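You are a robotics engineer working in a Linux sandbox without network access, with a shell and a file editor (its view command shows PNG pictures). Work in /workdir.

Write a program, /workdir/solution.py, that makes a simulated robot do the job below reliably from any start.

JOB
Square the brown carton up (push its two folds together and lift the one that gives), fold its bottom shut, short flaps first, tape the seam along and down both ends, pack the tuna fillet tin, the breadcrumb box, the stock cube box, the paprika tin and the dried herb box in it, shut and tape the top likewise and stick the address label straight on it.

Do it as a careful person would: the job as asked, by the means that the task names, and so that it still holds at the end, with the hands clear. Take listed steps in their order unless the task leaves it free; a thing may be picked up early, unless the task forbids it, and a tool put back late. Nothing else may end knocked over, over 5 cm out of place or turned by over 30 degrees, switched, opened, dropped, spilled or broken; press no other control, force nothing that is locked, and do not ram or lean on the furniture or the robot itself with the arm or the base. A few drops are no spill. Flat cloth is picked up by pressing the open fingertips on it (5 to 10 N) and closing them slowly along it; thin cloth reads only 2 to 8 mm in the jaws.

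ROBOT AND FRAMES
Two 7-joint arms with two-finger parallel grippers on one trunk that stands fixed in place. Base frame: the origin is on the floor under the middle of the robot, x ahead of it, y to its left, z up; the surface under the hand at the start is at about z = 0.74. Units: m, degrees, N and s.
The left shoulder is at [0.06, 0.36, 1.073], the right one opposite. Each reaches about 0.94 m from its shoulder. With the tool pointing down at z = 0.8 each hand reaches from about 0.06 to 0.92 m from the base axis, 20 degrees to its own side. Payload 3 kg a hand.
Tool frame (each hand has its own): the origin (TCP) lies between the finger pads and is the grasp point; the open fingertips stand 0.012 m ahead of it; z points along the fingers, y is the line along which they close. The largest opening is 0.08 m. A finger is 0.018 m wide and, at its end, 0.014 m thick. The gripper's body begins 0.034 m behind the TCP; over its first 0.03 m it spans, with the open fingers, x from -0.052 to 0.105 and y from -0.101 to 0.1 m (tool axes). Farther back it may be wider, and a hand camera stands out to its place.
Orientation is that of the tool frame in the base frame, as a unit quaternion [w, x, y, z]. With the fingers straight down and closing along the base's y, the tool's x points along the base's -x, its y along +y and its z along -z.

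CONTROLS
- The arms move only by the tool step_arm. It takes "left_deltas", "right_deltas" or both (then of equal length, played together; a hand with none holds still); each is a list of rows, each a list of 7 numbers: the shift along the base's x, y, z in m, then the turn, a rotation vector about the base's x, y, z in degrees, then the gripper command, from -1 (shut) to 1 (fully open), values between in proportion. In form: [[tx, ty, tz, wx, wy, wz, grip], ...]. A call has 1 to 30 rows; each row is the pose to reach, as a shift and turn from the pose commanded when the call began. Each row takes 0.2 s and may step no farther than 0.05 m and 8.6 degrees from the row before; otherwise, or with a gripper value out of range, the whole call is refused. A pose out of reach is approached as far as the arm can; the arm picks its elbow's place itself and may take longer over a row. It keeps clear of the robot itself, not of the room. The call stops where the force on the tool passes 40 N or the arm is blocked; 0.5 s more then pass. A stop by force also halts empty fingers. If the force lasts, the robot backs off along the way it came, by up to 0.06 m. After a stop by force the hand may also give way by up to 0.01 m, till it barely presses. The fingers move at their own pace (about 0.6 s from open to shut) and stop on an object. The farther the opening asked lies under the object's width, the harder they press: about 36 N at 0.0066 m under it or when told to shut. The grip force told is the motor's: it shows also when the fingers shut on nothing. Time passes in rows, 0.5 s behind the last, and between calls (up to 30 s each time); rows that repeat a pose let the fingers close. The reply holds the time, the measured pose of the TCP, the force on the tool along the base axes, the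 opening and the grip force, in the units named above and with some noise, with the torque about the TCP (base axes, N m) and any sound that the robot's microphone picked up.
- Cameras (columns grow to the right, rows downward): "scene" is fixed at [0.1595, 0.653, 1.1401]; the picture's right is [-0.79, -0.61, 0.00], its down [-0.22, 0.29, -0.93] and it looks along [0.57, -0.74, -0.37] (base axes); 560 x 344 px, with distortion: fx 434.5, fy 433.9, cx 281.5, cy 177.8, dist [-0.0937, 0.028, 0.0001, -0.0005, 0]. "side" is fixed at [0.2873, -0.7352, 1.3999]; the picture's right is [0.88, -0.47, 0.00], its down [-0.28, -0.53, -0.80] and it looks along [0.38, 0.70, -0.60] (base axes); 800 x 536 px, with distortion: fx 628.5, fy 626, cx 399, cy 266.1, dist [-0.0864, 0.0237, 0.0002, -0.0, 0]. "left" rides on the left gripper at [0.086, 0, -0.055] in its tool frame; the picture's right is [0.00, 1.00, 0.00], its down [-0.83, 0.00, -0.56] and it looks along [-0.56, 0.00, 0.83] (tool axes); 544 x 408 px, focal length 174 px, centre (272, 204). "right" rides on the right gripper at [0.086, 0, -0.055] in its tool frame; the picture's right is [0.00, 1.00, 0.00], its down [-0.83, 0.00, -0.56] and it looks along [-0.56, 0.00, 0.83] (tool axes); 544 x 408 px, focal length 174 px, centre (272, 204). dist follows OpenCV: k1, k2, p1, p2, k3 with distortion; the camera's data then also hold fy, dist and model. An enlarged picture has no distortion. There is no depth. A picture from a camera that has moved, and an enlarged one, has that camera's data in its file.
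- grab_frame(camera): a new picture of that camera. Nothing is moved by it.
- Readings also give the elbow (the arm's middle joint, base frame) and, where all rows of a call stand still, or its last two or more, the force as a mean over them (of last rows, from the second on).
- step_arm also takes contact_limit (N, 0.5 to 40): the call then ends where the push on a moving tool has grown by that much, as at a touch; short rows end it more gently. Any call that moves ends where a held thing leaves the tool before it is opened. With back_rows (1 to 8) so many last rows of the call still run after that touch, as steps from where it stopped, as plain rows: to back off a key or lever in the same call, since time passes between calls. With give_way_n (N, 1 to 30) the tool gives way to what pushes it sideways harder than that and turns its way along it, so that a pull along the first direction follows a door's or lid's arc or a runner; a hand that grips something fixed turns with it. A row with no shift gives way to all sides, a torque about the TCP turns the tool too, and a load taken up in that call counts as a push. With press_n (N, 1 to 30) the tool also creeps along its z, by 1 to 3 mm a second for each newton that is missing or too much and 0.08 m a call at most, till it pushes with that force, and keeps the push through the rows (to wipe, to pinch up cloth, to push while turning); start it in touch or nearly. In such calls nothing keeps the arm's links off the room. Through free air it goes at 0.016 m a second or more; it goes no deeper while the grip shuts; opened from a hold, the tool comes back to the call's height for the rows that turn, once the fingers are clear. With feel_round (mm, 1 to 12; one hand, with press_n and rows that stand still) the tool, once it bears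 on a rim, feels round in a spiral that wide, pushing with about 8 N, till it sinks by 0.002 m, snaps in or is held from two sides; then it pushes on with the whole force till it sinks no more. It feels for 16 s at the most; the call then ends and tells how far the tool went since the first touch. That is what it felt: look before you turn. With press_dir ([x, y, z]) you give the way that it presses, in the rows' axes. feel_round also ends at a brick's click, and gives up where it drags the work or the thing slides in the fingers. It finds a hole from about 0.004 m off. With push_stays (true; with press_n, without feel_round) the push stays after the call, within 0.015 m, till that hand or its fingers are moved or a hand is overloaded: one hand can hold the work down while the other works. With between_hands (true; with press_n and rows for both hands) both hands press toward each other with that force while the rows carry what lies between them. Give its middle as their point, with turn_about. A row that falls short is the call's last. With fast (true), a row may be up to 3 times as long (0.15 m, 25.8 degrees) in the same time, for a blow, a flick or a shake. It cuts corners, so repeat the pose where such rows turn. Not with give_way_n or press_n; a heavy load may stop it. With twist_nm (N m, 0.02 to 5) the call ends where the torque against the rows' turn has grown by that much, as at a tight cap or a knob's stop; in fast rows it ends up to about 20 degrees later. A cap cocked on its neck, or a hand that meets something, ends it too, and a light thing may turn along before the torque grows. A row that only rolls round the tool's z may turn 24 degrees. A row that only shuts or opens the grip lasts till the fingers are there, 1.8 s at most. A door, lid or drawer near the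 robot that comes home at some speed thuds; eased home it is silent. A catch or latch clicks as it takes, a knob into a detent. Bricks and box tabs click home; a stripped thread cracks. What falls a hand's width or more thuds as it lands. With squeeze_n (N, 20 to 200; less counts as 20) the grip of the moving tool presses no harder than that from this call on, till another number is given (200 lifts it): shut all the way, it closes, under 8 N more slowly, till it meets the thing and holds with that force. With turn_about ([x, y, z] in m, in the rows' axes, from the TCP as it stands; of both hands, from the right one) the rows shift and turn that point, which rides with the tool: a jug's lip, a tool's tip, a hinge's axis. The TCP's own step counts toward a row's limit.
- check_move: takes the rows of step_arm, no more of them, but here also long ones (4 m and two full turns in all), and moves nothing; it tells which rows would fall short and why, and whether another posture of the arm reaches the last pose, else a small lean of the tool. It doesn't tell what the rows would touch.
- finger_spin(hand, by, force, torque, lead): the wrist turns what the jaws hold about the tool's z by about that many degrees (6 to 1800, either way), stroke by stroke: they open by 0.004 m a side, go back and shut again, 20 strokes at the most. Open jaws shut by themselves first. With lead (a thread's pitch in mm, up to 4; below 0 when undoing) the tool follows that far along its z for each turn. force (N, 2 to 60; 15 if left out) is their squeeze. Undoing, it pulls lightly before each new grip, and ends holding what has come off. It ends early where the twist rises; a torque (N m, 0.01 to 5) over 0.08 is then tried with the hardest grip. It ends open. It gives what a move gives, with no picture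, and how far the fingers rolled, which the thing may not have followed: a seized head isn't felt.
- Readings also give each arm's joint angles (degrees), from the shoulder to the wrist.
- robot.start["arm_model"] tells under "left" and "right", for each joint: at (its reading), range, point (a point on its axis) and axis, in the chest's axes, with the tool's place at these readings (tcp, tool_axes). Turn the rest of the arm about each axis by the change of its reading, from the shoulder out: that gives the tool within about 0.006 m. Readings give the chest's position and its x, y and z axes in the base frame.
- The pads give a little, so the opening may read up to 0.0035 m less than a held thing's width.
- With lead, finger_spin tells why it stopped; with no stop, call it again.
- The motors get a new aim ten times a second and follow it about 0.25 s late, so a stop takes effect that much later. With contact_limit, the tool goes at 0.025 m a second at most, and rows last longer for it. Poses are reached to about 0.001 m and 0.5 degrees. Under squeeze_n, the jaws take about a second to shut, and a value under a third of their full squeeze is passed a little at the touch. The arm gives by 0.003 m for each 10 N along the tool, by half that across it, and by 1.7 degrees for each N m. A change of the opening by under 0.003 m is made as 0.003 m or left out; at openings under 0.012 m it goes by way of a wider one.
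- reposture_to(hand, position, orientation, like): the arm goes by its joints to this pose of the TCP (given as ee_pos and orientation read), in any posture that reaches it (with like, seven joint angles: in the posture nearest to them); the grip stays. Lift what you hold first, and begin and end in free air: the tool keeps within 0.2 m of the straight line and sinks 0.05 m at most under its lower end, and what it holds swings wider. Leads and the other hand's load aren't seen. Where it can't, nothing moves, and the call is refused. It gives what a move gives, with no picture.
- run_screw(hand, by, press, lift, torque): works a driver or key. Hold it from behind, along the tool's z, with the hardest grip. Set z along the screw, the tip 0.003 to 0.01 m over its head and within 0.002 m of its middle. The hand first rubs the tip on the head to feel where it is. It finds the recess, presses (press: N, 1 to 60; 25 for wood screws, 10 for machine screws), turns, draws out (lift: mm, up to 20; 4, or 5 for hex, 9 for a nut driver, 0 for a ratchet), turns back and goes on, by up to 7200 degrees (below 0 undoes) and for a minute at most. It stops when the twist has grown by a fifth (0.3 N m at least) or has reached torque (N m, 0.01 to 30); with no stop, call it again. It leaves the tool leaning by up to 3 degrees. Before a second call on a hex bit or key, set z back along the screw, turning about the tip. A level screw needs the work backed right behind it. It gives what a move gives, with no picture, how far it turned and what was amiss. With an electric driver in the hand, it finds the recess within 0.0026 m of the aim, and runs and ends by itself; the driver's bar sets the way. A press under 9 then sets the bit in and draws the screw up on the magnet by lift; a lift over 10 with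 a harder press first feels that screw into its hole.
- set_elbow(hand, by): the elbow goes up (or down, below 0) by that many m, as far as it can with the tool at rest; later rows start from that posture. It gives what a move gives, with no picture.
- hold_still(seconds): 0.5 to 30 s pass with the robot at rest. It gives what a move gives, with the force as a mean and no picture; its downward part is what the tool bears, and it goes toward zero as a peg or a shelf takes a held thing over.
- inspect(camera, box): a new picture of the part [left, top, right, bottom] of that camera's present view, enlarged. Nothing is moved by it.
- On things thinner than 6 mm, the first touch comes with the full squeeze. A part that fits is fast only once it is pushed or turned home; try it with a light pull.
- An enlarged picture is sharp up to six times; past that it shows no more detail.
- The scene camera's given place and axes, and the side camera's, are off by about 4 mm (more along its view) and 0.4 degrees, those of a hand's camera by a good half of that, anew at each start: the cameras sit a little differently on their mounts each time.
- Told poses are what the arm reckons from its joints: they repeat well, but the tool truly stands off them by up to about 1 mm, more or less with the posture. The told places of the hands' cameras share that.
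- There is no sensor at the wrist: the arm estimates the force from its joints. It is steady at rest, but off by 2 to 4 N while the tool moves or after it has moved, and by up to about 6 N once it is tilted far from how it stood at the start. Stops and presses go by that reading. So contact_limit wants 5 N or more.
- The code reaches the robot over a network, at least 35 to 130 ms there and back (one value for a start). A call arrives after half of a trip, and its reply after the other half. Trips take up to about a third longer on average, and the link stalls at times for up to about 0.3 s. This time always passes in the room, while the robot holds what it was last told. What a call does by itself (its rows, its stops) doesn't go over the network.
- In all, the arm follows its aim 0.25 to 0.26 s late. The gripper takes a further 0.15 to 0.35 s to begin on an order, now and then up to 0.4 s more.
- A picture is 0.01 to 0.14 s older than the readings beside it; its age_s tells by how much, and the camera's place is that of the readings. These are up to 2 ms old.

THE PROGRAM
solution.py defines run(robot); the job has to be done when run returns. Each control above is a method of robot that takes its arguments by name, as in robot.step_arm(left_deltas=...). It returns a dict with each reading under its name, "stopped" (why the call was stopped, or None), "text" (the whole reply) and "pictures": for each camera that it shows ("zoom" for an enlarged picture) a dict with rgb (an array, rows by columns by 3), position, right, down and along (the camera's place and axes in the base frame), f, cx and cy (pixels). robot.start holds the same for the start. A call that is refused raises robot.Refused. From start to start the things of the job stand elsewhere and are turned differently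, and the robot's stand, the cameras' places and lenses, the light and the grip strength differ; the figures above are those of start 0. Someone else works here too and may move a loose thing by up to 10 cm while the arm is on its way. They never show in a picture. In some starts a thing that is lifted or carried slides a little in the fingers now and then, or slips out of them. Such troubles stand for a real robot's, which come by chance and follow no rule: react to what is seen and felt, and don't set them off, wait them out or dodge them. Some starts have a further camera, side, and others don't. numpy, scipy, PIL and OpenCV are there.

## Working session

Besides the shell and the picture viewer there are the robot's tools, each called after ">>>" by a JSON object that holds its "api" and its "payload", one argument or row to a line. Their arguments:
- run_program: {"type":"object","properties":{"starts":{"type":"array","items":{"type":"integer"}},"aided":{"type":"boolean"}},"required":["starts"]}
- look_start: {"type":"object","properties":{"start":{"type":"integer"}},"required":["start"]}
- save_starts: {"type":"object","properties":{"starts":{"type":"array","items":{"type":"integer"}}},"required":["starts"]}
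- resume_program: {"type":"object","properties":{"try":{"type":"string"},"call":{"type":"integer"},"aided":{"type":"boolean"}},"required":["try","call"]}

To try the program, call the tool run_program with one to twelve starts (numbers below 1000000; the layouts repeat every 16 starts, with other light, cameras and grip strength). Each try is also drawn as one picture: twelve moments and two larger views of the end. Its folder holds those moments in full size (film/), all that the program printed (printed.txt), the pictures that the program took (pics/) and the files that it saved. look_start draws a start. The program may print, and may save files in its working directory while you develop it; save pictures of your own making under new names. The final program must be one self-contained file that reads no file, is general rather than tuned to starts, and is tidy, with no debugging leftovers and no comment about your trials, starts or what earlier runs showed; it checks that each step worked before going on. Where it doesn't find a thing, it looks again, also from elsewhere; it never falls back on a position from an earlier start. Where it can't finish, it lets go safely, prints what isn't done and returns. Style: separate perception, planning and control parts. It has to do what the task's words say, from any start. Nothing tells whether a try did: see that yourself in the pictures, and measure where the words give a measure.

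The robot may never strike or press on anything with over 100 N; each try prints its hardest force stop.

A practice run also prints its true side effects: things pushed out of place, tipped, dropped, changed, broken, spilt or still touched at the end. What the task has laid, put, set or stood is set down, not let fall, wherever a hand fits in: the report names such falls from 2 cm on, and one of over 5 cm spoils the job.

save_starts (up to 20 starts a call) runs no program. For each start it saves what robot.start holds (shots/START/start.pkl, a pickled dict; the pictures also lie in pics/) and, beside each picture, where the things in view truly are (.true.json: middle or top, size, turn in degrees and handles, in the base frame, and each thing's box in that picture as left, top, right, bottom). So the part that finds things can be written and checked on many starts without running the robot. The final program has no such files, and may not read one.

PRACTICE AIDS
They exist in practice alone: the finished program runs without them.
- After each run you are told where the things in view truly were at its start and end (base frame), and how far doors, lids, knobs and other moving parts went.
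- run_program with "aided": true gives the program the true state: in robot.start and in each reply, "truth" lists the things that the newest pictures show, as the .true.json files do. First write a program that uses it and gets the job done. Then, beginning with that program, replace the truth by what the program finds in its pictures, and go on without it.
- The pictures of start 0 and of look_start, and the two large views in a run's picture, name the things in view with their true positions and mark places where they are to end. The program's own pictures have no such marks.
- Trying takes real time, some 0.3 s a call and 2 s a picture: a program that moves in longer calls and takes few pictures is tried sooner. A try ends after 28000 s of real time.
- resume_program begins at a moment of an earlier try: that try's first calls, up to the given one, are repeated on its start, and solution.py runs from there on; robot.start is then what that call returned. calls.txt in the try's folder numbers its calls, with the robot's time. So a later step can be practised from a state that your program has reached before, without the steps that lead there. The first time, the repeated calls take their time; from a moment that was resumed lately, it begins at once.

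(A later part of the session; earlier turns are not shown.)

View /workdir/v/a.png

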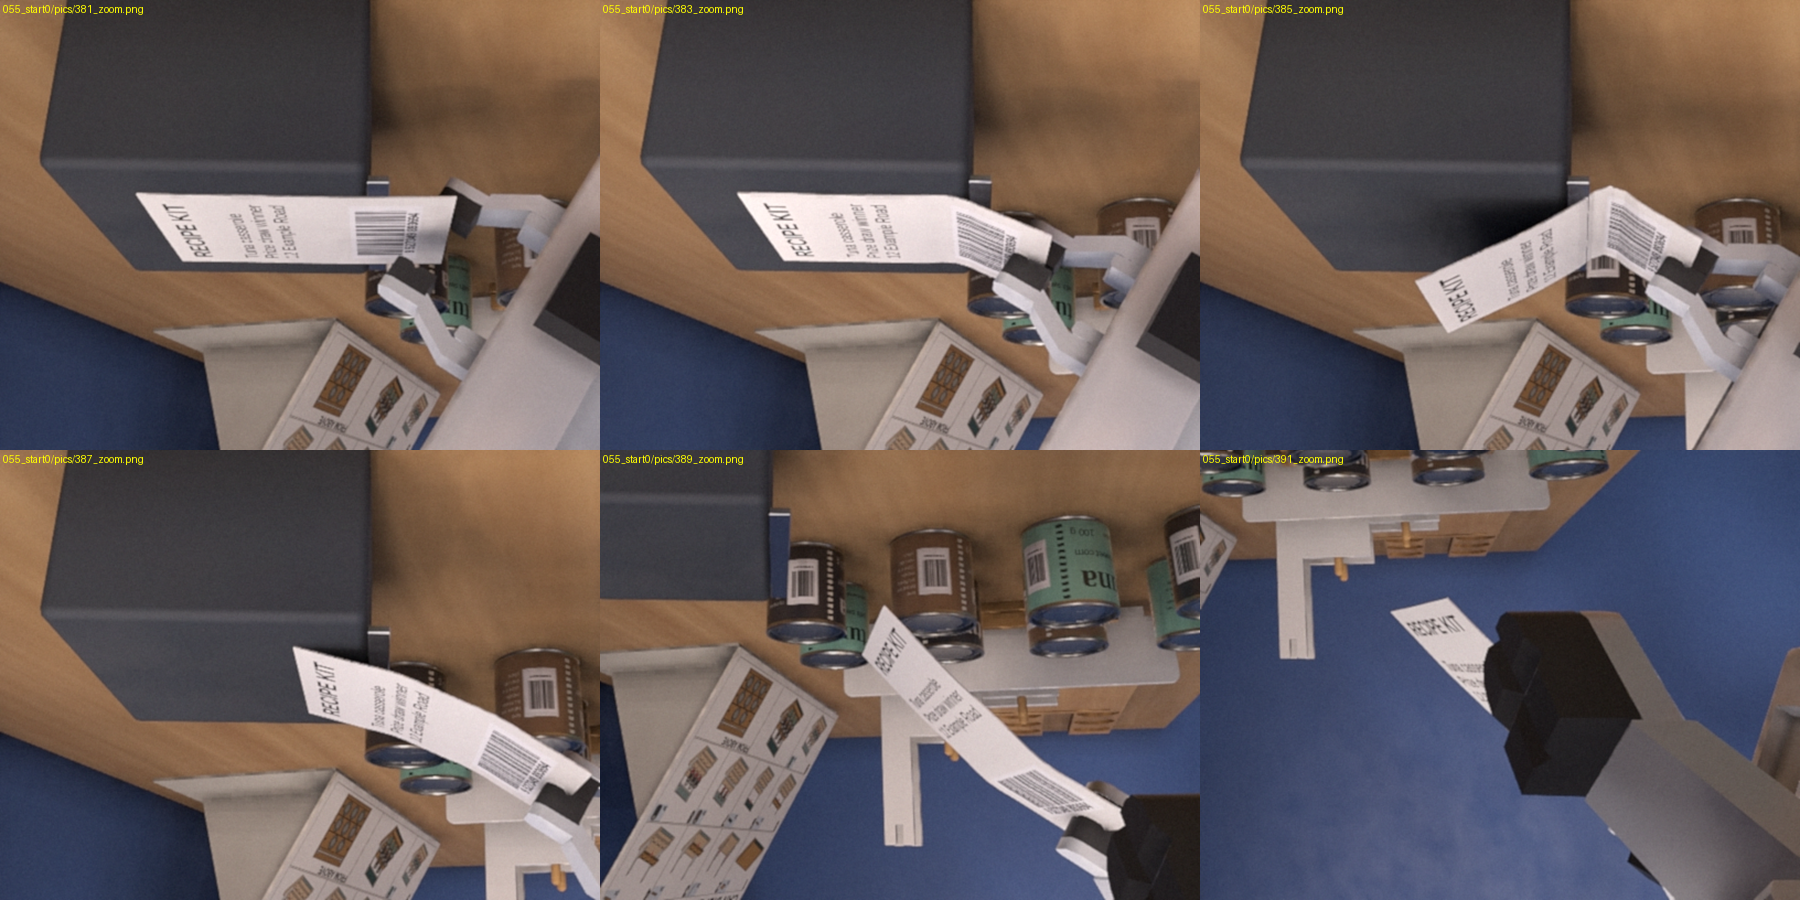

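```bash
cd /workdir; ls; ls dev; wc -l dev/*.py; cat dev/lib.py
```

```text
dev
mont.py
pics
runs
shots
solution.py
start0
v
__pycache__
kin.py
lib.py
ortho.py
reach1.py
reach2.py
steps.py
   50 dev/kin.py
  152 dev/lib.py
   18 dev/ortho.py
   25 dev/reach1.py
   15 dev/reach2.py
  229 dev/steps.py
  489 total
import numpy as np, json, pickle, time
from scipy.spatial.transform import Rotation as Rot
np.set_printoptions(precision=4, suppress=True, linewidth=160)
def unit(v):
    v=np.asarray(v,float); return v/np.linalg.norm(v)
def rot(axis,deg):
    return Rot.from_rotvec(unit(axis)*np.radians(deg)).as_matrix()
X,Y,Z=np.eye(3)
DOWN=np.array([[-1,0,0],[0,1,0],[0,0,-1.]]).T
def frame(z,y=None,x=None):
    z=unit(z)
    if y is not None:
        y=unit(np.asarray(y,float)-z*np.dot(y,z)); x=np.cross(y,z)
    else:
        x=unit(np.asarray(x,float)-z*np.dot(x,z)); y=np.cross(z,x)
    return np.column_stack([x,y,z])
def down(yaw=0): return rot(Z,yaw)@DOWN
def quat2R(q): return Rot.from_quat([q[1],q[2],q[3],q[0]]).as_matrix()
def R2quat(R):
    q=Rot.from_matrix(R).as_quat(); return [float(q[3]),float(q[0]),float(q[1]),float(q[2])]
def rv(R): return np.degrees(Rot.from_matrix(R).as_rotvec())
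def gcmd(w): return float(np.clip(w/0.04-1,-1,1))
class Bot:
    def __init__(s,robot):
        s.r=robot; s.last=robot.start; s.cmd={}; s.grip={}; s.n=0; s.verbose=True
        for h in('left','right'):
            s.sync(h)
            s.grip[h]=0.0 if s.last[h+'_grasp_force']>3 else s.last[h+'_opening']
    def pos(s,h): return np.array(s.last[h+'_ee_pos'])
    def R(s,h): return quat2R(s.last[h+'_orientation'])
    def F(s,h): return np.array(s.last[h+'_wrist_force'])
    def T(s,h): return np.array(s.last[h+'_wrist_torque'])
    def sync(s,h): s.cmd[h]=(s.pos(h),s.R(h))
    def call(s,name,**k):
        s.n+=1
        r=getattr(s.r,name)(**k)
        if 'left_ee_pos' in r: s.last=r
        return r
    def show(s,tag='',hands=('left','right')):
        o=f'[{s.n}] t={s.last["t"]} {tag}'
        for h in hands:
            o+=f' |{h[0]} p{s.pos(h)} F{s.F(h)} T{s.T(h)} o{s.last[h+"_opening"]} g{s.last[h+"_grasp_force"]}'
            e=np.linalg.norm(s.pos(h)-s.cmd[h][0]); a=np.linalg.norm(rv(s.R(h)@s.cmd[h][1].T))
            if e>0.003 or a>1.5: o+=f' ERR {e*1000:.0f}mm {a:.1f}deg'
        if s.last.get('stopped'): o+=' STOP '+str(s.last['stopped'])
        for l in s.last['text'].split('\n'):
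            if 'sound' in l.lower() or 'hear' in l.lower(): o+=' ## '+l
        print(o)
    def play(s,rows,tag='',**k):
        """rows: {hand:[(p,R,opening)...]}"""
        n=len(next(iter(rows.values()))); i=0
        while i<n:
            j=min(n,i+30)
            for h in rows:
                for m in range(i,j):
                    if np.linalg.norm(rv(rows[h][m][1]@s.cmd[h][1].T))>165: j=m; break
            a={h+'_deltas':[[*map(float,p-s.cmd[h][0]),*map(float,rv(R@s.cmd[h][1].T)),gcmd(g)] for p,R,g in rows[h][i:j]] for h in rows}
            r=s.call('step_arm',**a,**k)
            for h in rows:
                s.cmd[h]=rows[h][j-1][:2]; s.grip[h]=rows[h][j-1][2]
            if s.verbose: s.show(tag,tuple(rows))
            short=any(np.linalg.norm(s.pos(h)-s.cmd[h][0])>0.02 for h in rows) and 'press_n' not in k
            if short and not r['stopped']: print('   SHORT',s.n,[l[:200] for l in r['text'].split('\n') if 'reach' in l],[s.last[h+'_joint angles'] for h in rows])
            if short: r['stopped']=r['stopped'] or 'short'
            if r['stopped'] or 'press_n' in k or 'give_way_n' in k:
                for h in rows: s.sync(h)
            if r['stopped']: return r
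            i=j
        return r
    def go(s,left=None,right=None,v=0.04,w=7.5,tag='',hold=0,**k):
        """each: list of waypoints (p,R,g), None entries keep; both lists same length"""
        W={h:([x] if isinstance(x,tuple) else x) for h,x in(('left',left),('right',right)) if x is not None}
        cur={h:(*s.cmd[h],s.grip[h]) for h in W}; rows={h:[] for h in W}
        for i in range(max(len(x) for x in W.values())):
            nxt={}
            for h in W:
                t=W[h][min(i,len(W[h])-1)]; t=tuple(t)+(None,)*(3-len(t))
                nxt[h]=tuple(cur[h][m] if t[m] is None else (np.asarray(t[m],float) if m<2 else t[m]) for m in range(3))
            n=max(max(int(np.ceil(np.linalg.norm(nxt[h][0]-cur[h][0])/v-1e-6)),int(np.ceil(np.linalg.norm(rv(nxt[h][1]@cur[h][1].T))/w-1e-6)),1) for h in W)
            for h in W:
                d=Rot.from_matrix(nxt[h][1]@cur[h][1].T).as_rotvec()
                for m in range(1,n+1):
                    f=m/n
                    rows[h].append((cur[h][0]+f*(nxt[h][0]-cur[h][0]),Rot.from_rotvec(d*f).as_matrix()@cur[h][1],nxt[h][2]))
            cur=nxt
        for h in W: rows[h]+=[rows[h][-1]]*hold
        return s.play(rows,tag,**k)
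    def mv(s,h,*wp,**k): return s.go(**{h:list(wp)},**k)
    def pic(s,cam,box=None):
        if box is None: r=s.call('grab_frame',camera=cam); p=r['pictures'][cam]
        else: r=s.call('inspect',camera=cam,box=[int(b) for b in box]); p=r['pictures']['zoom']
        s.truth={t['name']:t for t in r.get('truth',[])}
        return p
    def at(s,cam,P,half):
        """zoom of a camera on a world point; half = half width in m"""
        c=s.camera(cam); H,W=c['rgb'].shape[:2]
        u,v=project(c,P); d=np.dot(np.asarray(P)-c['position'],c['along']); w=min(max(half*c['f']/d,W/12),W/2); h=w*H/W
        u=np.clip(u,w,W-w); v=np.clip(v,h,H-h)
        return s.pic(cam,[u-w,v-h,u+w,v+h])
    def camera(s,cam):
        if cam in('scene','side'): return s.fixed[cam]
        c=dict(s.fixed[cam]); R=s.R(cam)
        c['position']=s.pos(cam)+R@np.array([0.086,0,-0.055]); c['right']=R@Y; c['down']=R@unit([-0.826,0,-0.563]); c['along']=R@unit([-0.563,0,0.826])
        return c
    @property
    def fixed(s):
        if not hasattr(s,'_f'):
            s._f=s.r.start.get('pictures') or {}
            if 'scene' not in s._f or 'left' not in s._f: s._f=pickle.load(open(f'/workdir/shots/{START[0]}/start.pkl','rb'))['pictures']
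        return s._f
    def state(s,cam='side',P=None,half=0.3,tag=''):
        p=s.pic(cam) if P is None else s.at(cam,P,half)
        o=[]
        for n,t in s.truth.items():
            if n=='brown carton': o.append(f"C{t['centre']} yaw{t['yaw']} tilt{t['tilt']}")
            elif n.startswith('brown carton') and 'now' in t: o.append(''.join(w[0].upper()+(w[1] if w in('back','bottom') else '') for w in n.split()[2:])+f"={t['now']:g}")
            elif 'gun' in n or 'tape' in n: o.append(f"{n}{t.get('centre')} yaw{t.get('yaw')} tilt{t.get('tilt')}")
        print('    STATE',tag,' '.join(sorted(o)))
        return p
START=[0]
def project(c,P):
    d=np.asarray(P,float)-np.array(c['position']); z=d@np.array(c['along'])
    x=d@np.array(c['right'])/z; y=d@np.array(c['down'])/z
    if c.get('dist') is not None:
        k=c['dist']; r2=x*x+y*y; f=1+k[0]*r2+k[1]*r2*r2; x,y=x*f,y*f
    return np.stack([c['cx']+c['f']*x,c['cy']+c.get('fy',c['f'])*y],-1)
def ray(c,u,v):
    x=(np.asarray(u,float)-c['cx'])/c['f']; y=(np.asarray(v,float)-c['cy'])/c.get('fy',c['f'])
    if c.get('dist') is not None:
        k=c['dist']; x0,y0=x,y
        for _ in range(8):
            r2=x*x+y*y; f=1+k[0]*r2+k[1]*r2*r2; x,y=x0/f,y0/f
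    return x[...,None]*np.array(c['right'])+y[...,None]*np.array(c['down'])+np.array(c['along'])
def onz(c,u,v,z):
    d=ray(c,u,v); p=np.array(c['position']); return p+d*((z-p[2])/d[...,2])[...,None]
def look_pose(cam,target,up=Z):
    """tool pose with camera at cam looking at target; the picture's down is toward `up` (camera hangs upside down when tool points ahead)"""
    a=unit(np.array(target)-np.array(cam)); d=unit(np.array(up,float)-a*np.dot(up,a)); r=np.cross(d,a)
    C=np.column_stack([r,d,a]); Ct=np.column_stack([Y,unit([-0.826,0,-0.563]),unit([-0.563,0,0.826])])
    R=C@Ct.T
    return np.array(cam)-R@np.array([0.086,0,-0.055]),R
def carton(b,cam='side'):
    b.state(cam)
    t=b.truth['brown carton']; c=np.array(t['centre']); c[2]=0.742; a=np.radians(t['yaw']); u=np.array([np.cos(a),np.sin(a),0]); w=np.cross(Z,u)
    return c,u,w
def walls(b,tag='',cam='scene',P=(0.66,-0.2,0.8),half=0.3):
    b.at(cam,np.array(P),half); T=b.truth
    W=[T[k]['now'] for k in ('brown carton right wall','brown carton left wall') if k in T]
    C=T.get('brown carton',{})
    fl={''.join(w[0].upper() for w in k.split()[2:4])+('' if 'back' not in k else 'a'):t['now'] for k,t in T.items() if 'flap' in k and abs(t['now'])>1}
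    print(b.n,tag,'FL',b.F('left'),'FR',b.F('right'),'W',W[:1],'C',C.get('centre'),C.get('yaw'),C.get('tilt'),fl,b.last['stopped'] or '')
    return W[0] if W else None
```

```bash
cd /workdir; cat dev/steps.py; cat solution.py
```

```text
from lib import *
MAT=0.742
def slide(b,c,u,goal,h='right'):
    """goal = where the front wall's centre is to be, carton along -y"""
    yaw=np.degrees(np.arctan2(u[1],u[0]))+90
    m=c+u*0.075
    b.mv(h,(m+Z*0.06,down(yaw),0.08),(m+Z*0.027,))
    b.mv(h,(None,),press_n=6,hold=8)
    b.mv(h,(np.array([goal[0],goal[1]-0.075,b.pos(h)[2]]),down(0.06*-yaw)),press_n=6,v=0.01,w=2)
    b.mv(h,(b.pos(h)+Z*0.1,))
def edge_tool(u,side,tilt,cam=1):
    z=-Z*np.cos(np.radians(tilt))-side*u*np.sin(np.radians(tilt))
    return frame(z,x=side*u*cam)
def edge_tcp(edge,R,cam=1): return edge-R@np.array([-0.009*cam,0,0.012])
def square(b,c,u,w,top=152,log=lambda t:None):
    RL=edge_tool(u,-1,7); RR=edge_tool(u,1,20,-1)
    pl=edge_tcp(c-u*0.11+Z*0.004,RL); pr=edge_tcp(c+u*0.26+Z*0.0075,RR,-1)
    b.go([(pl-u*0.012+Z*0.12,RL,0.04),(pl-u*0.012+Z*0.01,)],[(pr+u*0.015+Z*0.12,RR,0.04),(pr+u*0.015+Z*0.01,)])
    k=0.016
    b.go([(pl-u*0.012,),(pl,),(pl+u*k,)],[(pr+u*0.015,),(pr,),(pr-u*k,)],v=0.004,hold=2); log('pushed')
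    d=lambda th: u*np.cos(np.radians(th))+Z*np.sin(np.radians(th))
    p0=pr-0.15*d(2)
    b.go([(pl+u*k,)],[(p0+0.15*d(th)-u*k,) for th in (4,6,8,10,13,16,20)],v=0.003); log(20)
    def both(th,kl=0.004,kr=0.004,ax=0.0):
        sh=0.15*(np.cos(np.radians(20))-np.cos(np.radians(th)))
        t=np.interp(th,[50,84],[7,26]); R=edge_tool(u,-1,t)
        return (edge_tcp(c+u*(sh-0.11+kl)+Z*(0.0045+0.018*np.sin(np.radians(t))),R),R),(p0+(0.15-ax)*d(th)+u*(sh-kr),)
    W=[both(t) for t in range(24,67,6)]+[both(t,0.002,0.002,0.002) for t in(72,78)]+[both(84,0.002,0.002,0.005)]
    b.go([x[0] for x in W],[x[1] for x in W],v=0.01,hold=1); log(84)
    pl=b.cmd['left'][0]
    b.mv('left',(pl-u*0.012+Z*0.003,),(pl-u*0.05+Z*0.1,),(pl-u*0.3+Z*0.28,down(0))); log('left away')
    H=both(84,kr=0,ax=0)[1][0]-0.15*d(84)
    def over(A,ax):
        b.mv('right',*[(H+(0.15-np.interp(t,[100,125],ax))*d(t),) for t in A],v=0.015,hold=1); log(A[-1])
    over(list(range(90,top-3,6))+[top],[0.005,0.007])
    over(list(range(top-6,77,-6)),[-0.003,0.005])
    b.mv('right',(b.pos('right')+u*0.03+Z*0.05,)); log('released')
def hinges(b,cam='scene',P=(0.66,-0.2,0.85),half=0.3,tag=''):
    b.at(cam,np.array(P),half); T=b.truth; C=T.get('brown carton',{})
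    o={''.join(w[0].upper()+(w[1] if w in('back','bottom') else '') for w in k.split()[2:4]):t['now'] for k,t in T.items() if k.startswith('brown carton') and 'now' in t}
    print(b.n,tag,'FL',b.F('left'),'FR',b.F('right'),'C',C.get('centre'),C.get('yaw'),C.get('tilt'),' '.join(f'{k}={v:g}' for k,v in sorted(o.items()) if abs(v)>0.5),(b.last['stopped'] or '')[:90])
    return T
def stand(b,c,u,w,goal,log=lambda t:None):
    """c front wall centre on mat"""
    hinge=c+u*0.012-w*0.0455+Z*0.153
    def tool(p): return frame(w*np.sin(np.radians(p))-Z*np.cos(np.radians(p)),x=u)
    R=tool(60); P=hinge-R[:,2]*0.063; n=w*0.5+Z*0.866
    b.mv('right',(P+Z*0.15,down(0),0.08),(P+Z*0.14,down(80)),(P-R[:,2]*0.08+Z*0.06,R,0.08),(P-R[:,2]*0.05-n*0.015,),(P-n*0.015,))
    b.mv('right',(P-n*0.01,None,0.03),(P,None,0.0),v=0.003,hold=3); log('pinched')
    # turn about the far lower edge, which slides toward the robot
    far=c+u*0.012+w*0.1205
    W=[]
    for a in range(10,91,10):
        Q=rot(-u,a); p=np.interp(a,[0,30,90],[60,60,0])
        H=far-w*0.2*a/90+Z*0.012*min(1,a/20)+Q@(hinge-far); R=tool(p)
        W.append((H-R[:,2]*0.063,R))
    b.mv('right',*W[:4]); log(40)
    b.mv('right',*W[4:],hold=1); log(90)
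    R=down(6); P=np.array([goal[0],goal[1]-0.076,MAT+0.241-0.010])
    b.mv('right',(P+Z*0.025,R),hold=1); log('turned')
    b.mv('right',(P,),v=0.005,hold=1); log('down')
    b.mv('right',(None,None,0.04),hold=3); b.mv('right',(P+Z*0.06,)); log('let go')
def gather(b,P=(0.67,-0.17,0.87)):
    T={}
    for cam in('scene','side'):
        b.at(cam,np.array(P),0.3); T.update(b.truth)
    return T
def upright(b):
    """centre (xy of the tube's axis, z of the walls' middle), long axis a (toward +x), skew direction of short walls s (toward +y)"""
    T=gather(b); C=T['brown carton']; f=np.array(C['centre'])
    k=np.array(T['brown carton back wall']['centre']); m=(f+k)/2
    y=np.radians(C['yaw']); a=np.array([np.cos(y),np.sin(y),0]); a=a*np.sign(a[0])
    s=unit((f-k)*[1,1,0]); s=s*np.sign(s[1])
    print('   upright',m,np.degrees(np.arctan2(a[1],a[0])).round(1),np.degrees(np.arccos(a@s)).round(1),{n[13:]:t['now'] for n,t in T.items() if 'flap' in n and abs(t['now'])>3})
    return m,a,s
def short_flap(b,h,H,n,a,side,top=130,log=lambda t:None,e=0.02,start=0):
    """H hinge middle (inner face), n inward, a long axis, side = unit vector toward which the camera points"""
    m=unit(n+a*np.sign(a@n)); R=frame(-Z,x=side-m*np.dot(side,m)); s=np.cross(Z,n); off=-s*np.sign(s@side)*e
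    def tip(beta,pre=1):
        t=np.radians(beta); r=0.075 if beta<=90 else 0.061
        p=(n*np.sin(t)+Z*np.cos(t))*r+(-n*np.cos(t)+Z*np.sin(t))*0.0035
        return (H+off+p+Z*(0.012-pre*np.interp(beta,[15,35],[0.0025,0]))+n*(0 if beta<=90 else 0.014),)
    s0=tip(start)[0]
    b.mv(h,(s0+Z*0.04,R,0.0),(s0+Z*0.008,),hold=2)
    b.mv(h,(s0,),*[tip(t) for t in (5,10,15,22,30,40,50,60,70,80,90,100,110,120,130,135) if start<t<=top],v=0.006,hold=1); log(top)
    b.mv(h,*[tip(t) for t in (120,110,100,90,80,70,60,50) if t<top],v=0.012)
    p=b.cmd[h][0]; b.mv(h,(p+Z*0.09,)); log('up')
def long_flaps(b,m,a,hz,start=0,log=lambda t:None):
    s=np.cross(Z,a); W={}
    for h,sg in(('left',1),('right',-1)):
        o=s*sg; R=frame(-Z*np.cos(np.radians(32))-o*np.sin(np.radians(32)),x=o); H=np.array([m[0],m[1],hz])+o*0.075
        def at(beta,r,gap=0.0):
            t=np.radians(beta); p=(-o*np.sin(t)+Z*np.cos(t))*r+(o*np.cos(t)+Z*np.sin(t))*(0.0035+gap+max(0,0.018*np.sin(t-np.radians(58))))
            return (H+p-R@np.array([-0.009,0,0.012]),R,0.05)
        p=at(start,0.06,0.015)
        W[h]=[[(p[0]+Z*0.08+o*0.03,R,0.05),p],[at(t,np.interp(t,[30,90],[0.06,0.048])) for t in range(start,91,10)],[at(t,0.05) for t in(70,50,35,20)],[(at(20,0.06)[0]+o*0.12+Z*0.08,)]]
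    for i,v in enumerate((0.04,0.008,0.015,0.04)):
        b.go(W['left'][i],W['right'][i],v=v,hold=2 if i==1 else 0); log(i)
def splay(b,m,a,hz,tops=(70,),log=lambda t:None,tilt=20):
    s=np.cross(Z,a); tl=np.radians(tilt)
    def at(sg,beta,r=0.058,gap=0.0):
        o=s*sg; R=frame(-Z*np.cos(tl)-o*np.sin(tl),x=o); H=np.array([m[0],m[1],hz])+o*0.075
        t=np.radians(beta); n=-o*np.cos(t)+Z*np.sin(t)
        e=0.009 if beta<90-tilt else -0.009
        return (H+(o*np.sin(t)+Z*np.cos(t))*r+n*gap-R@np.array([e,0,0.012]),R,0.05)
    def go(f,**k): b.go(f(1),f(-1),**k)
    go(lambda g:[(at(g,0,gap=0.012)[0]+Z*0.07,)+at(g,0)[1:],at(g,0,gap=0.012)])
    cur=0
    for top in tops:
        go(lambda g:[at(g,t,0.058 if t<90-tilt else 0.05) for t in list(range(cur,top,10))+[top]],v=0.008,hold=1); log(top)
        cur=max(0,int(0.73*top-45))
        go(lambda g:[at(g,t,0.055) for t in range(top-10,cur-1,-10)],v=0.015,hold=1); log('rest')
        if b.last['stopped']: break
    go(lambda g:[(b.cmd['left' if g>0 else 'right'][0]+Z*0.08+s*g*0.02,)])

def long_flap(b,h,m,a,hz,start,tilt=45,log=lambda t:None):
    o=np.cross(Z,a)*(1 if h=='left' else -1); tl=np.radians(tilt)
    R=frame(-Z*np.cos(tl)-o*np.sin(tl),x=o); H=np.array([m[0],m[1],hz])+o*0.075
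    def at(beta,r,gap=0.0):
        t=np.radians(beta); p=(-o*np.sin(t)+Z*np.cos(t))*r+(o*np.cos(t)+Z*np.sin(t))*(0.0035+gap+max(0,0.018*np.sin(t-np.radians(90-tilt))))
        return (H+p-R@np.array([-0.009,0,0.012]),R,0.06)
    p=at(start-(18 if start>-60 else 24),0.06)
    b.mv(h,(p[0]+Z*0.12+o*0.06,R,0.06),(p[0]+o*0.05,),p)
    b.mv(h,*[at(t,0.06) for t in range(int(start)-10,30,10)],at(30,0.06),v=0.012,hold=1); log(30)
    b.mv(h,*[at(t,0.06) for t in range(40,81,10)],at(90,0.06),v=0.008,hold=1); log(90)
    return at
def close_long(b,m,a,hz,start,log=lambda t:None):
    s=np.cross(Z,a); P=np.array([m[0],m[1],hz+0.012])-s*0.04; R=frame(-Z,x=-s)
    b.mv('right',(P+Z*0.1,R,0.08),(P+Z*0.04,)); b.mv('right',(P-Z*0.001,),v=0.008,hold=1); log('held')
    atl=long_flap(b,'left',m,a,hz,start,45,log)
    b.mv('right',(P+Z*0.12,),(P+Z*0.12-s*0.15,)); log('out')
    atr=long_flap(b,'right',m,a,hz,start,45,log)
    b.go([atl(t,0.06) for t in(75,60,45,30)],[atr(t,0.06) for t in(75,60,45,30)],v=0.015)
    b.go((b.cmd['left'][0]+s*0.08+Z*0.08,),(b.cmd['right'][0]-s*0.08+Z*0.08,)); log('free')
def gunpose(roller,phi,a=X):
    t=np.radians(phi); gx=-a*np.cos(t)+Z*np.sin(t); gz=-np.cross(Z,a); gy=np.cross(gz,gx); G=np.column_stack([gx,gy,gz])
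    return roller+G@np.array([-0.1805,0.036,-0.002]), G@DOWN
def tapes(b,tag='',cam='scene',P=(0.66,-0.19,0.9),half=0.2):
    b.at(cam,np.array(P),half); T=b.truth; C=T.get('brown carton',{}); G=T.get('red tape gun',{})
    o={''.join(w[0].upper()+(w[1] if w in('back','bottom') else '') for w in k.split()[2:4]):t['now'] for k,t in T.items() if k.startswith('brown carton') and 'now' in t}
    print(b.n,tag,'FL',b.F('left'),'FR',b.F('right'),'TR',b.T('right'),'pR',b.pos('right'),'C',C.get('centre'),C.get('yaw'),C.get('tilt'),'G',G.get('centre'),G.get('tilt'),' '.join(f'{k}={v:g}' for k,v in sorted(o.items()) if abs(v)>0.5),(b.last['stopped'] or '')[:90],[l for l in b.last['text'].split('\n') if 'sound' in l.lower() or 'hear' in l.lower()])
    for k,t in T.items():
        if ('tape' in k and 'gun' not in k) or 'strip' in k: print('     ',t)
def close_hold(b,m,a,hz,start,xl,xr,log=lambda t:None):
    s=np.cross(Z,a); P=np.array([m[0],m[1],hz+0.012])-s*0.04; R=frame(-Z,x=-s)
    b.mv('right',(P+Z*0.1,R,0.08),(P+Z*0.04,)); b.mv('right',(P-Z*0.001,),v=0.008,hold=1); log('held')
    atl=long_flap(b,'left',m,a,hz,start,45,log)
    b.mv('right',(P+Z*0.12,),(P+Z*0.12-s*0.15,)); log('out')
    atr=long_flap(b,'right',m+a*xr,a,hz,start,45,log)
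    b.mv('right',atr(96,0.06),v=0.004)
    b.mv('left',*[atl(t,0.06) for t in(75,60,45,30)],v=0.015)
    pt=np.radians(40); R=frame(a*np.sin(pt)-Z*np.cos(pt),y=s); P=np.array([m[0],m[1],hz+0.0035])+a*xl-R@np.array([0.009,0,0.012])
    b.mv('left',(b.cmd['left'][0]+s*0.05+Z*0.06+a*xl*1.3,),(P+Z*0.09+s*0.1+a*xl*0.3,R,0.04),(P+Z*0.07+s*0.01,)); log('over')
    b.mv('left',(P+Z*0.02,),(P-Z*0.008,),v=0.006,hold=1); log('both')
    b.mv('right',(b.cmd['right'][0]-s*0.08+Z*0.08,)); log('free')
def getgun(b):
    g=np.array([0.70,-0.551,0.766])
    b.mv('right',(g+Z*0.22+Y*0.1,down(0),0.05),(g+Z*0.15,),(g+Z*0.04,)); b.mv('right',(g,),v=0.01,hold=1)
    b.mv('right',(None,None,0.0),hold=5)
    b.mv('right',(g+Z*0.25,))
def clamp_pose(P,a,side,roll,tilt=65,half=0.0785):
    s=np.cross(Z,a); o=s*side; t=np.radians(tilt)
    R=rot(s,roll)@frame(-Z*np.cos(t)-o*np.sin(t),x=Z)
    return P+o*half-R@np.array([0.009,0,0.012]),R
def quarter(b,P,Q,a,r0,lift,log=lambda t:None,pre=0.004,op=0.06,a2=None):
    a2=a if a2 is None else a2
    def go(f,**k): b.go([x+(op,) for x in f(1)],[x+(op,) for x in f(-1)],**k)
    go(lambda g:[clamp_pose(P+Z*0.08,a,g,r0,half=0.12),clamp_pose(P,a,g,r0,half=0.095)]); log('near')
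    go(lambda g:[clamp_pose(P,a,g,r0,half=0.0785-pre)],v=0.005,hold=1); log('clamped')
    top=lambda f:np.r_[(P+f*(Q-P))[:2],lift]
    go(lambda g:[clamp_pose(top(i/6),unit(a+(a2-a)*i/6),g,r0+15*i,half=0.0785-pre) for i in range(7)],v=0.02,w=5); log('turned')
    go(lambda g:[clamp_pose(Q+Z*0.01,a2,g,r0+90,half=0.0785-pre)],v=0.02)
    go(lambda g:[clamp_pose(Q,a2,g,r0+90,half=0.0785-pre)],v=0.004,hold=1); log('down')
    go(lambda g:[clamp_pose(Q,a2,g,r0+90,half=0.09)],v=0.005)
    go(lambda g:[clamp_pose(Q+Z*0.08,a2,g,r0+90,half=0.125)]); log('free')
def close_slide(b,m,a,hz,start,log=lambda t:None):
    s=np.cross(Z,a); P=np.array([m[0],m[1],hz+0.012])-s*0.04; R=frame(-Z,x=-s)
    b.mv('right',(P+Z*0.1,R,0.08),(P+Z*0.04,)); b.mv('right',(P-Z*0.001,),v=0.008,hold=1); log('held')
    atl=long_flap(b,'left',m,a,hz,start,45,log)
    b.mv('right',(P+Z*0.12,),(P+Z*0.12-s*0.15,))
    atr=long_flap(b,'right',m+a*0.05,a,hz,start,45,log)
    b.mv('right',atr(96,0.06),v=0.004)
    top=np.array([m[0],m[1],hz+0.00175]); R0=atl(90,0.06)[1]
    def at(x,y,yaw,z):
        R=rot(Z,yaw)@R0; return (top+a*x+s*y+Z*z-R@np.array([0.009,0,0.012]),R,0.06)
    b.mv('left',at(-0.04,0.027,0,0.002),at(-0.06,0.02,20,0.002),at(-0.07,0.0,45,0.002),v=0.01,w=4); log('slid')
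    b.mv('left',at(-0.07,0,45,-0.006),v=0.004,hold=1); log('both')
    b.mv('right',(b.cmd['right'][0]-s*0.08+Z*0.08,)); log('free')
def stroke(b,c,a,log=lambda t:None):
    s=np.cross(Z,a); far=c+a*(0.1118+0.012); g=lambda p,phi=-95:gunpose(p,phi,a)
    b.mv('right',g(far-s*0.15+Z*0.05),g(far+a*0.008+Z*0.025),g(far+a*0.01-Z*0.04),hold=1)
    d=-0.006
    b.mv('right',g(far+a*d-Z*0.04),v=0.003,hold=2); log('far')
    b.mv('right',g(far+a*d-Z*0.005),v=0.005); log('up')
    e=c+a*0.1118
    b.mv('right',*[g(e+0.006*(a*np.cos(t)+Z*np.sin(t))) for t in np.radians([0,45,90])],g(e-a*0.02+Z*0.008),v=0.003); log('edge')
    b.mv('right',g(e-a*0.11+Z*0.008),v=0.008,hold=1); log('top2')
    R=frame(-Z-s,x=s); P=c+s*0.055+a*0.02-R@np.array([0.009,0,0.012])
    p=b.pos('left')
    b.mv('left',(p+Z*0.02,),(p+Z*0.05+s*0.12,),(P+Z*0.03+s*0.06,R,0.06),(P+Z*0.01,))
    b.mv('left',(P-Z*0.003,),v=0.004,hold=1); log('left on')
    n=c-a*0.1118; F=-140
    b.mv('right',g(n+a*0.02+Z*0.006,F),v=0.008,w=4); log('near')
    b.mv('right',g(n-a*0.004+Z*0.006,F),g(n-a*0.014+Z*0.0,F),g(n-a*0.014-Z*0.018,F),v=0.003); log('edge')
    b.mv('right',g(n-a*0.009-Z*0.02,F),v=0.003); log('in')
    b.mv('right',g(n-a*0.009-Z*0.05,F),v=0.005); log('down')
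    b.mv('right',g(n-a*0.009-Z*0.05,-128),w=3,hold=2); log('cut')
    b.mv('right',g(n-a*0.05-Z*0.05,-128),v=0.01); log('away')
    b.mv('right',g(n-a*0.05+Z*0.07-s*0.2,-128))
    b.mv('left',(b.pos('left')+Z*0.05+s*0.05,),(b.pos('left')+Z*0.15+s*0.2,))
def putgun(b):
    g=np.array([0.70,-0.551,0.766])
    b.mv('right',(g+Z*0.25,down(0)),(g+Z*0.02,))
    b.mv('right',(g,),v=0.004,hold=1)
    b.mv('right',(None,None,0.05),hold=3); b.mv('right',(g+Z*0.25,))

def handle_angle(b):
    p=b.pic('right'); im=p['rgb'].astype(float); red=(im[...,0]>1.8*im[...,1])&(im[...,0]>1.8*im[...,2])&(im[...,1]<1.35*im[...,2])&(im[...,0]>40)
    R=b.R('right'); P=b.pos('right'); pts=[]
    for v in range(20,230,10):
        u=np.nonzero(red[v])[0]
        if len(u)<20: continue
        d=ray(p,np.array([(np.percentile(u,2)+np.percentile(u,98))/2]),np.array([v]))[0]@R; c=(np.array(p['position'])-P)@R
        pts.append(c+d*(-0.016-c[2])/d[2])
    pts=np.array(pts); k=np.polyfit(pts[:,0],pts[:,1],1)
    return np.degrees(np.arctan(k[0])),k[1]
def roller(b):
    d,y=handle_angle(b); R=b.R('right')
    return b.pos('right')+R@(rot(Z,d)@np.array([-0.1805,-0.036,-0.002])),d
import sys; sys.path.insert(0,'/workdir/dev')
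from steps import *
def run(robot):
    b=Bot(robot); b.verbose=True
    L=np.array([0.843,0.168,0.815]); d=rot(Z,-17)@X; sd=np.cross(Z,d); E=L-d*0.057
    def tool(th,d=d): return frame(d*np.cos(np.radians(th))-Z*np.sin(np.radians(th)),x=np.cross(Z,d))
    def log(t,P=L):
        b.at('right',P,0.12); print(t,b.truth.get('address label'))
    p,R=look_pose(np.array([0.72,-0.12,0.93]),L-d*0.04)
    b.mv('right',(np.array([0.6,-0.3,1.05]),down(90),0.08),(p,R))
    R=tool(32); tip=E+d*0.014; P=tip-R[:,2]*0.012
    b.mv('left',(P-d*0.12+Z*0.15,down(-100),0.025),(P-d*0.08+Z*0.06,R),(P-d*0.04,))
    b.mv('left',(P,),v=0.008,hold=1); log('open')
    b.mv('left',(None,None,0.0),hold=5); log('shut')
    b.mv('left',(P-d*0.02+Z*0.01,),v=0.005); log('pull')
    b.mv('left',(P-d*0.05+Z*0.04,),v=0.005); log('pull2')
    b.mv('left',(P-d*0.10+Z*0.1,),v=0.01); log('pull3',L-d*0.08+Z*0.05)
    b.mv('left',(P-d*0.16+Z*0.16,),v=0.01,hold=3); log('pull4',L-d*0.16+Z*0.12)
```

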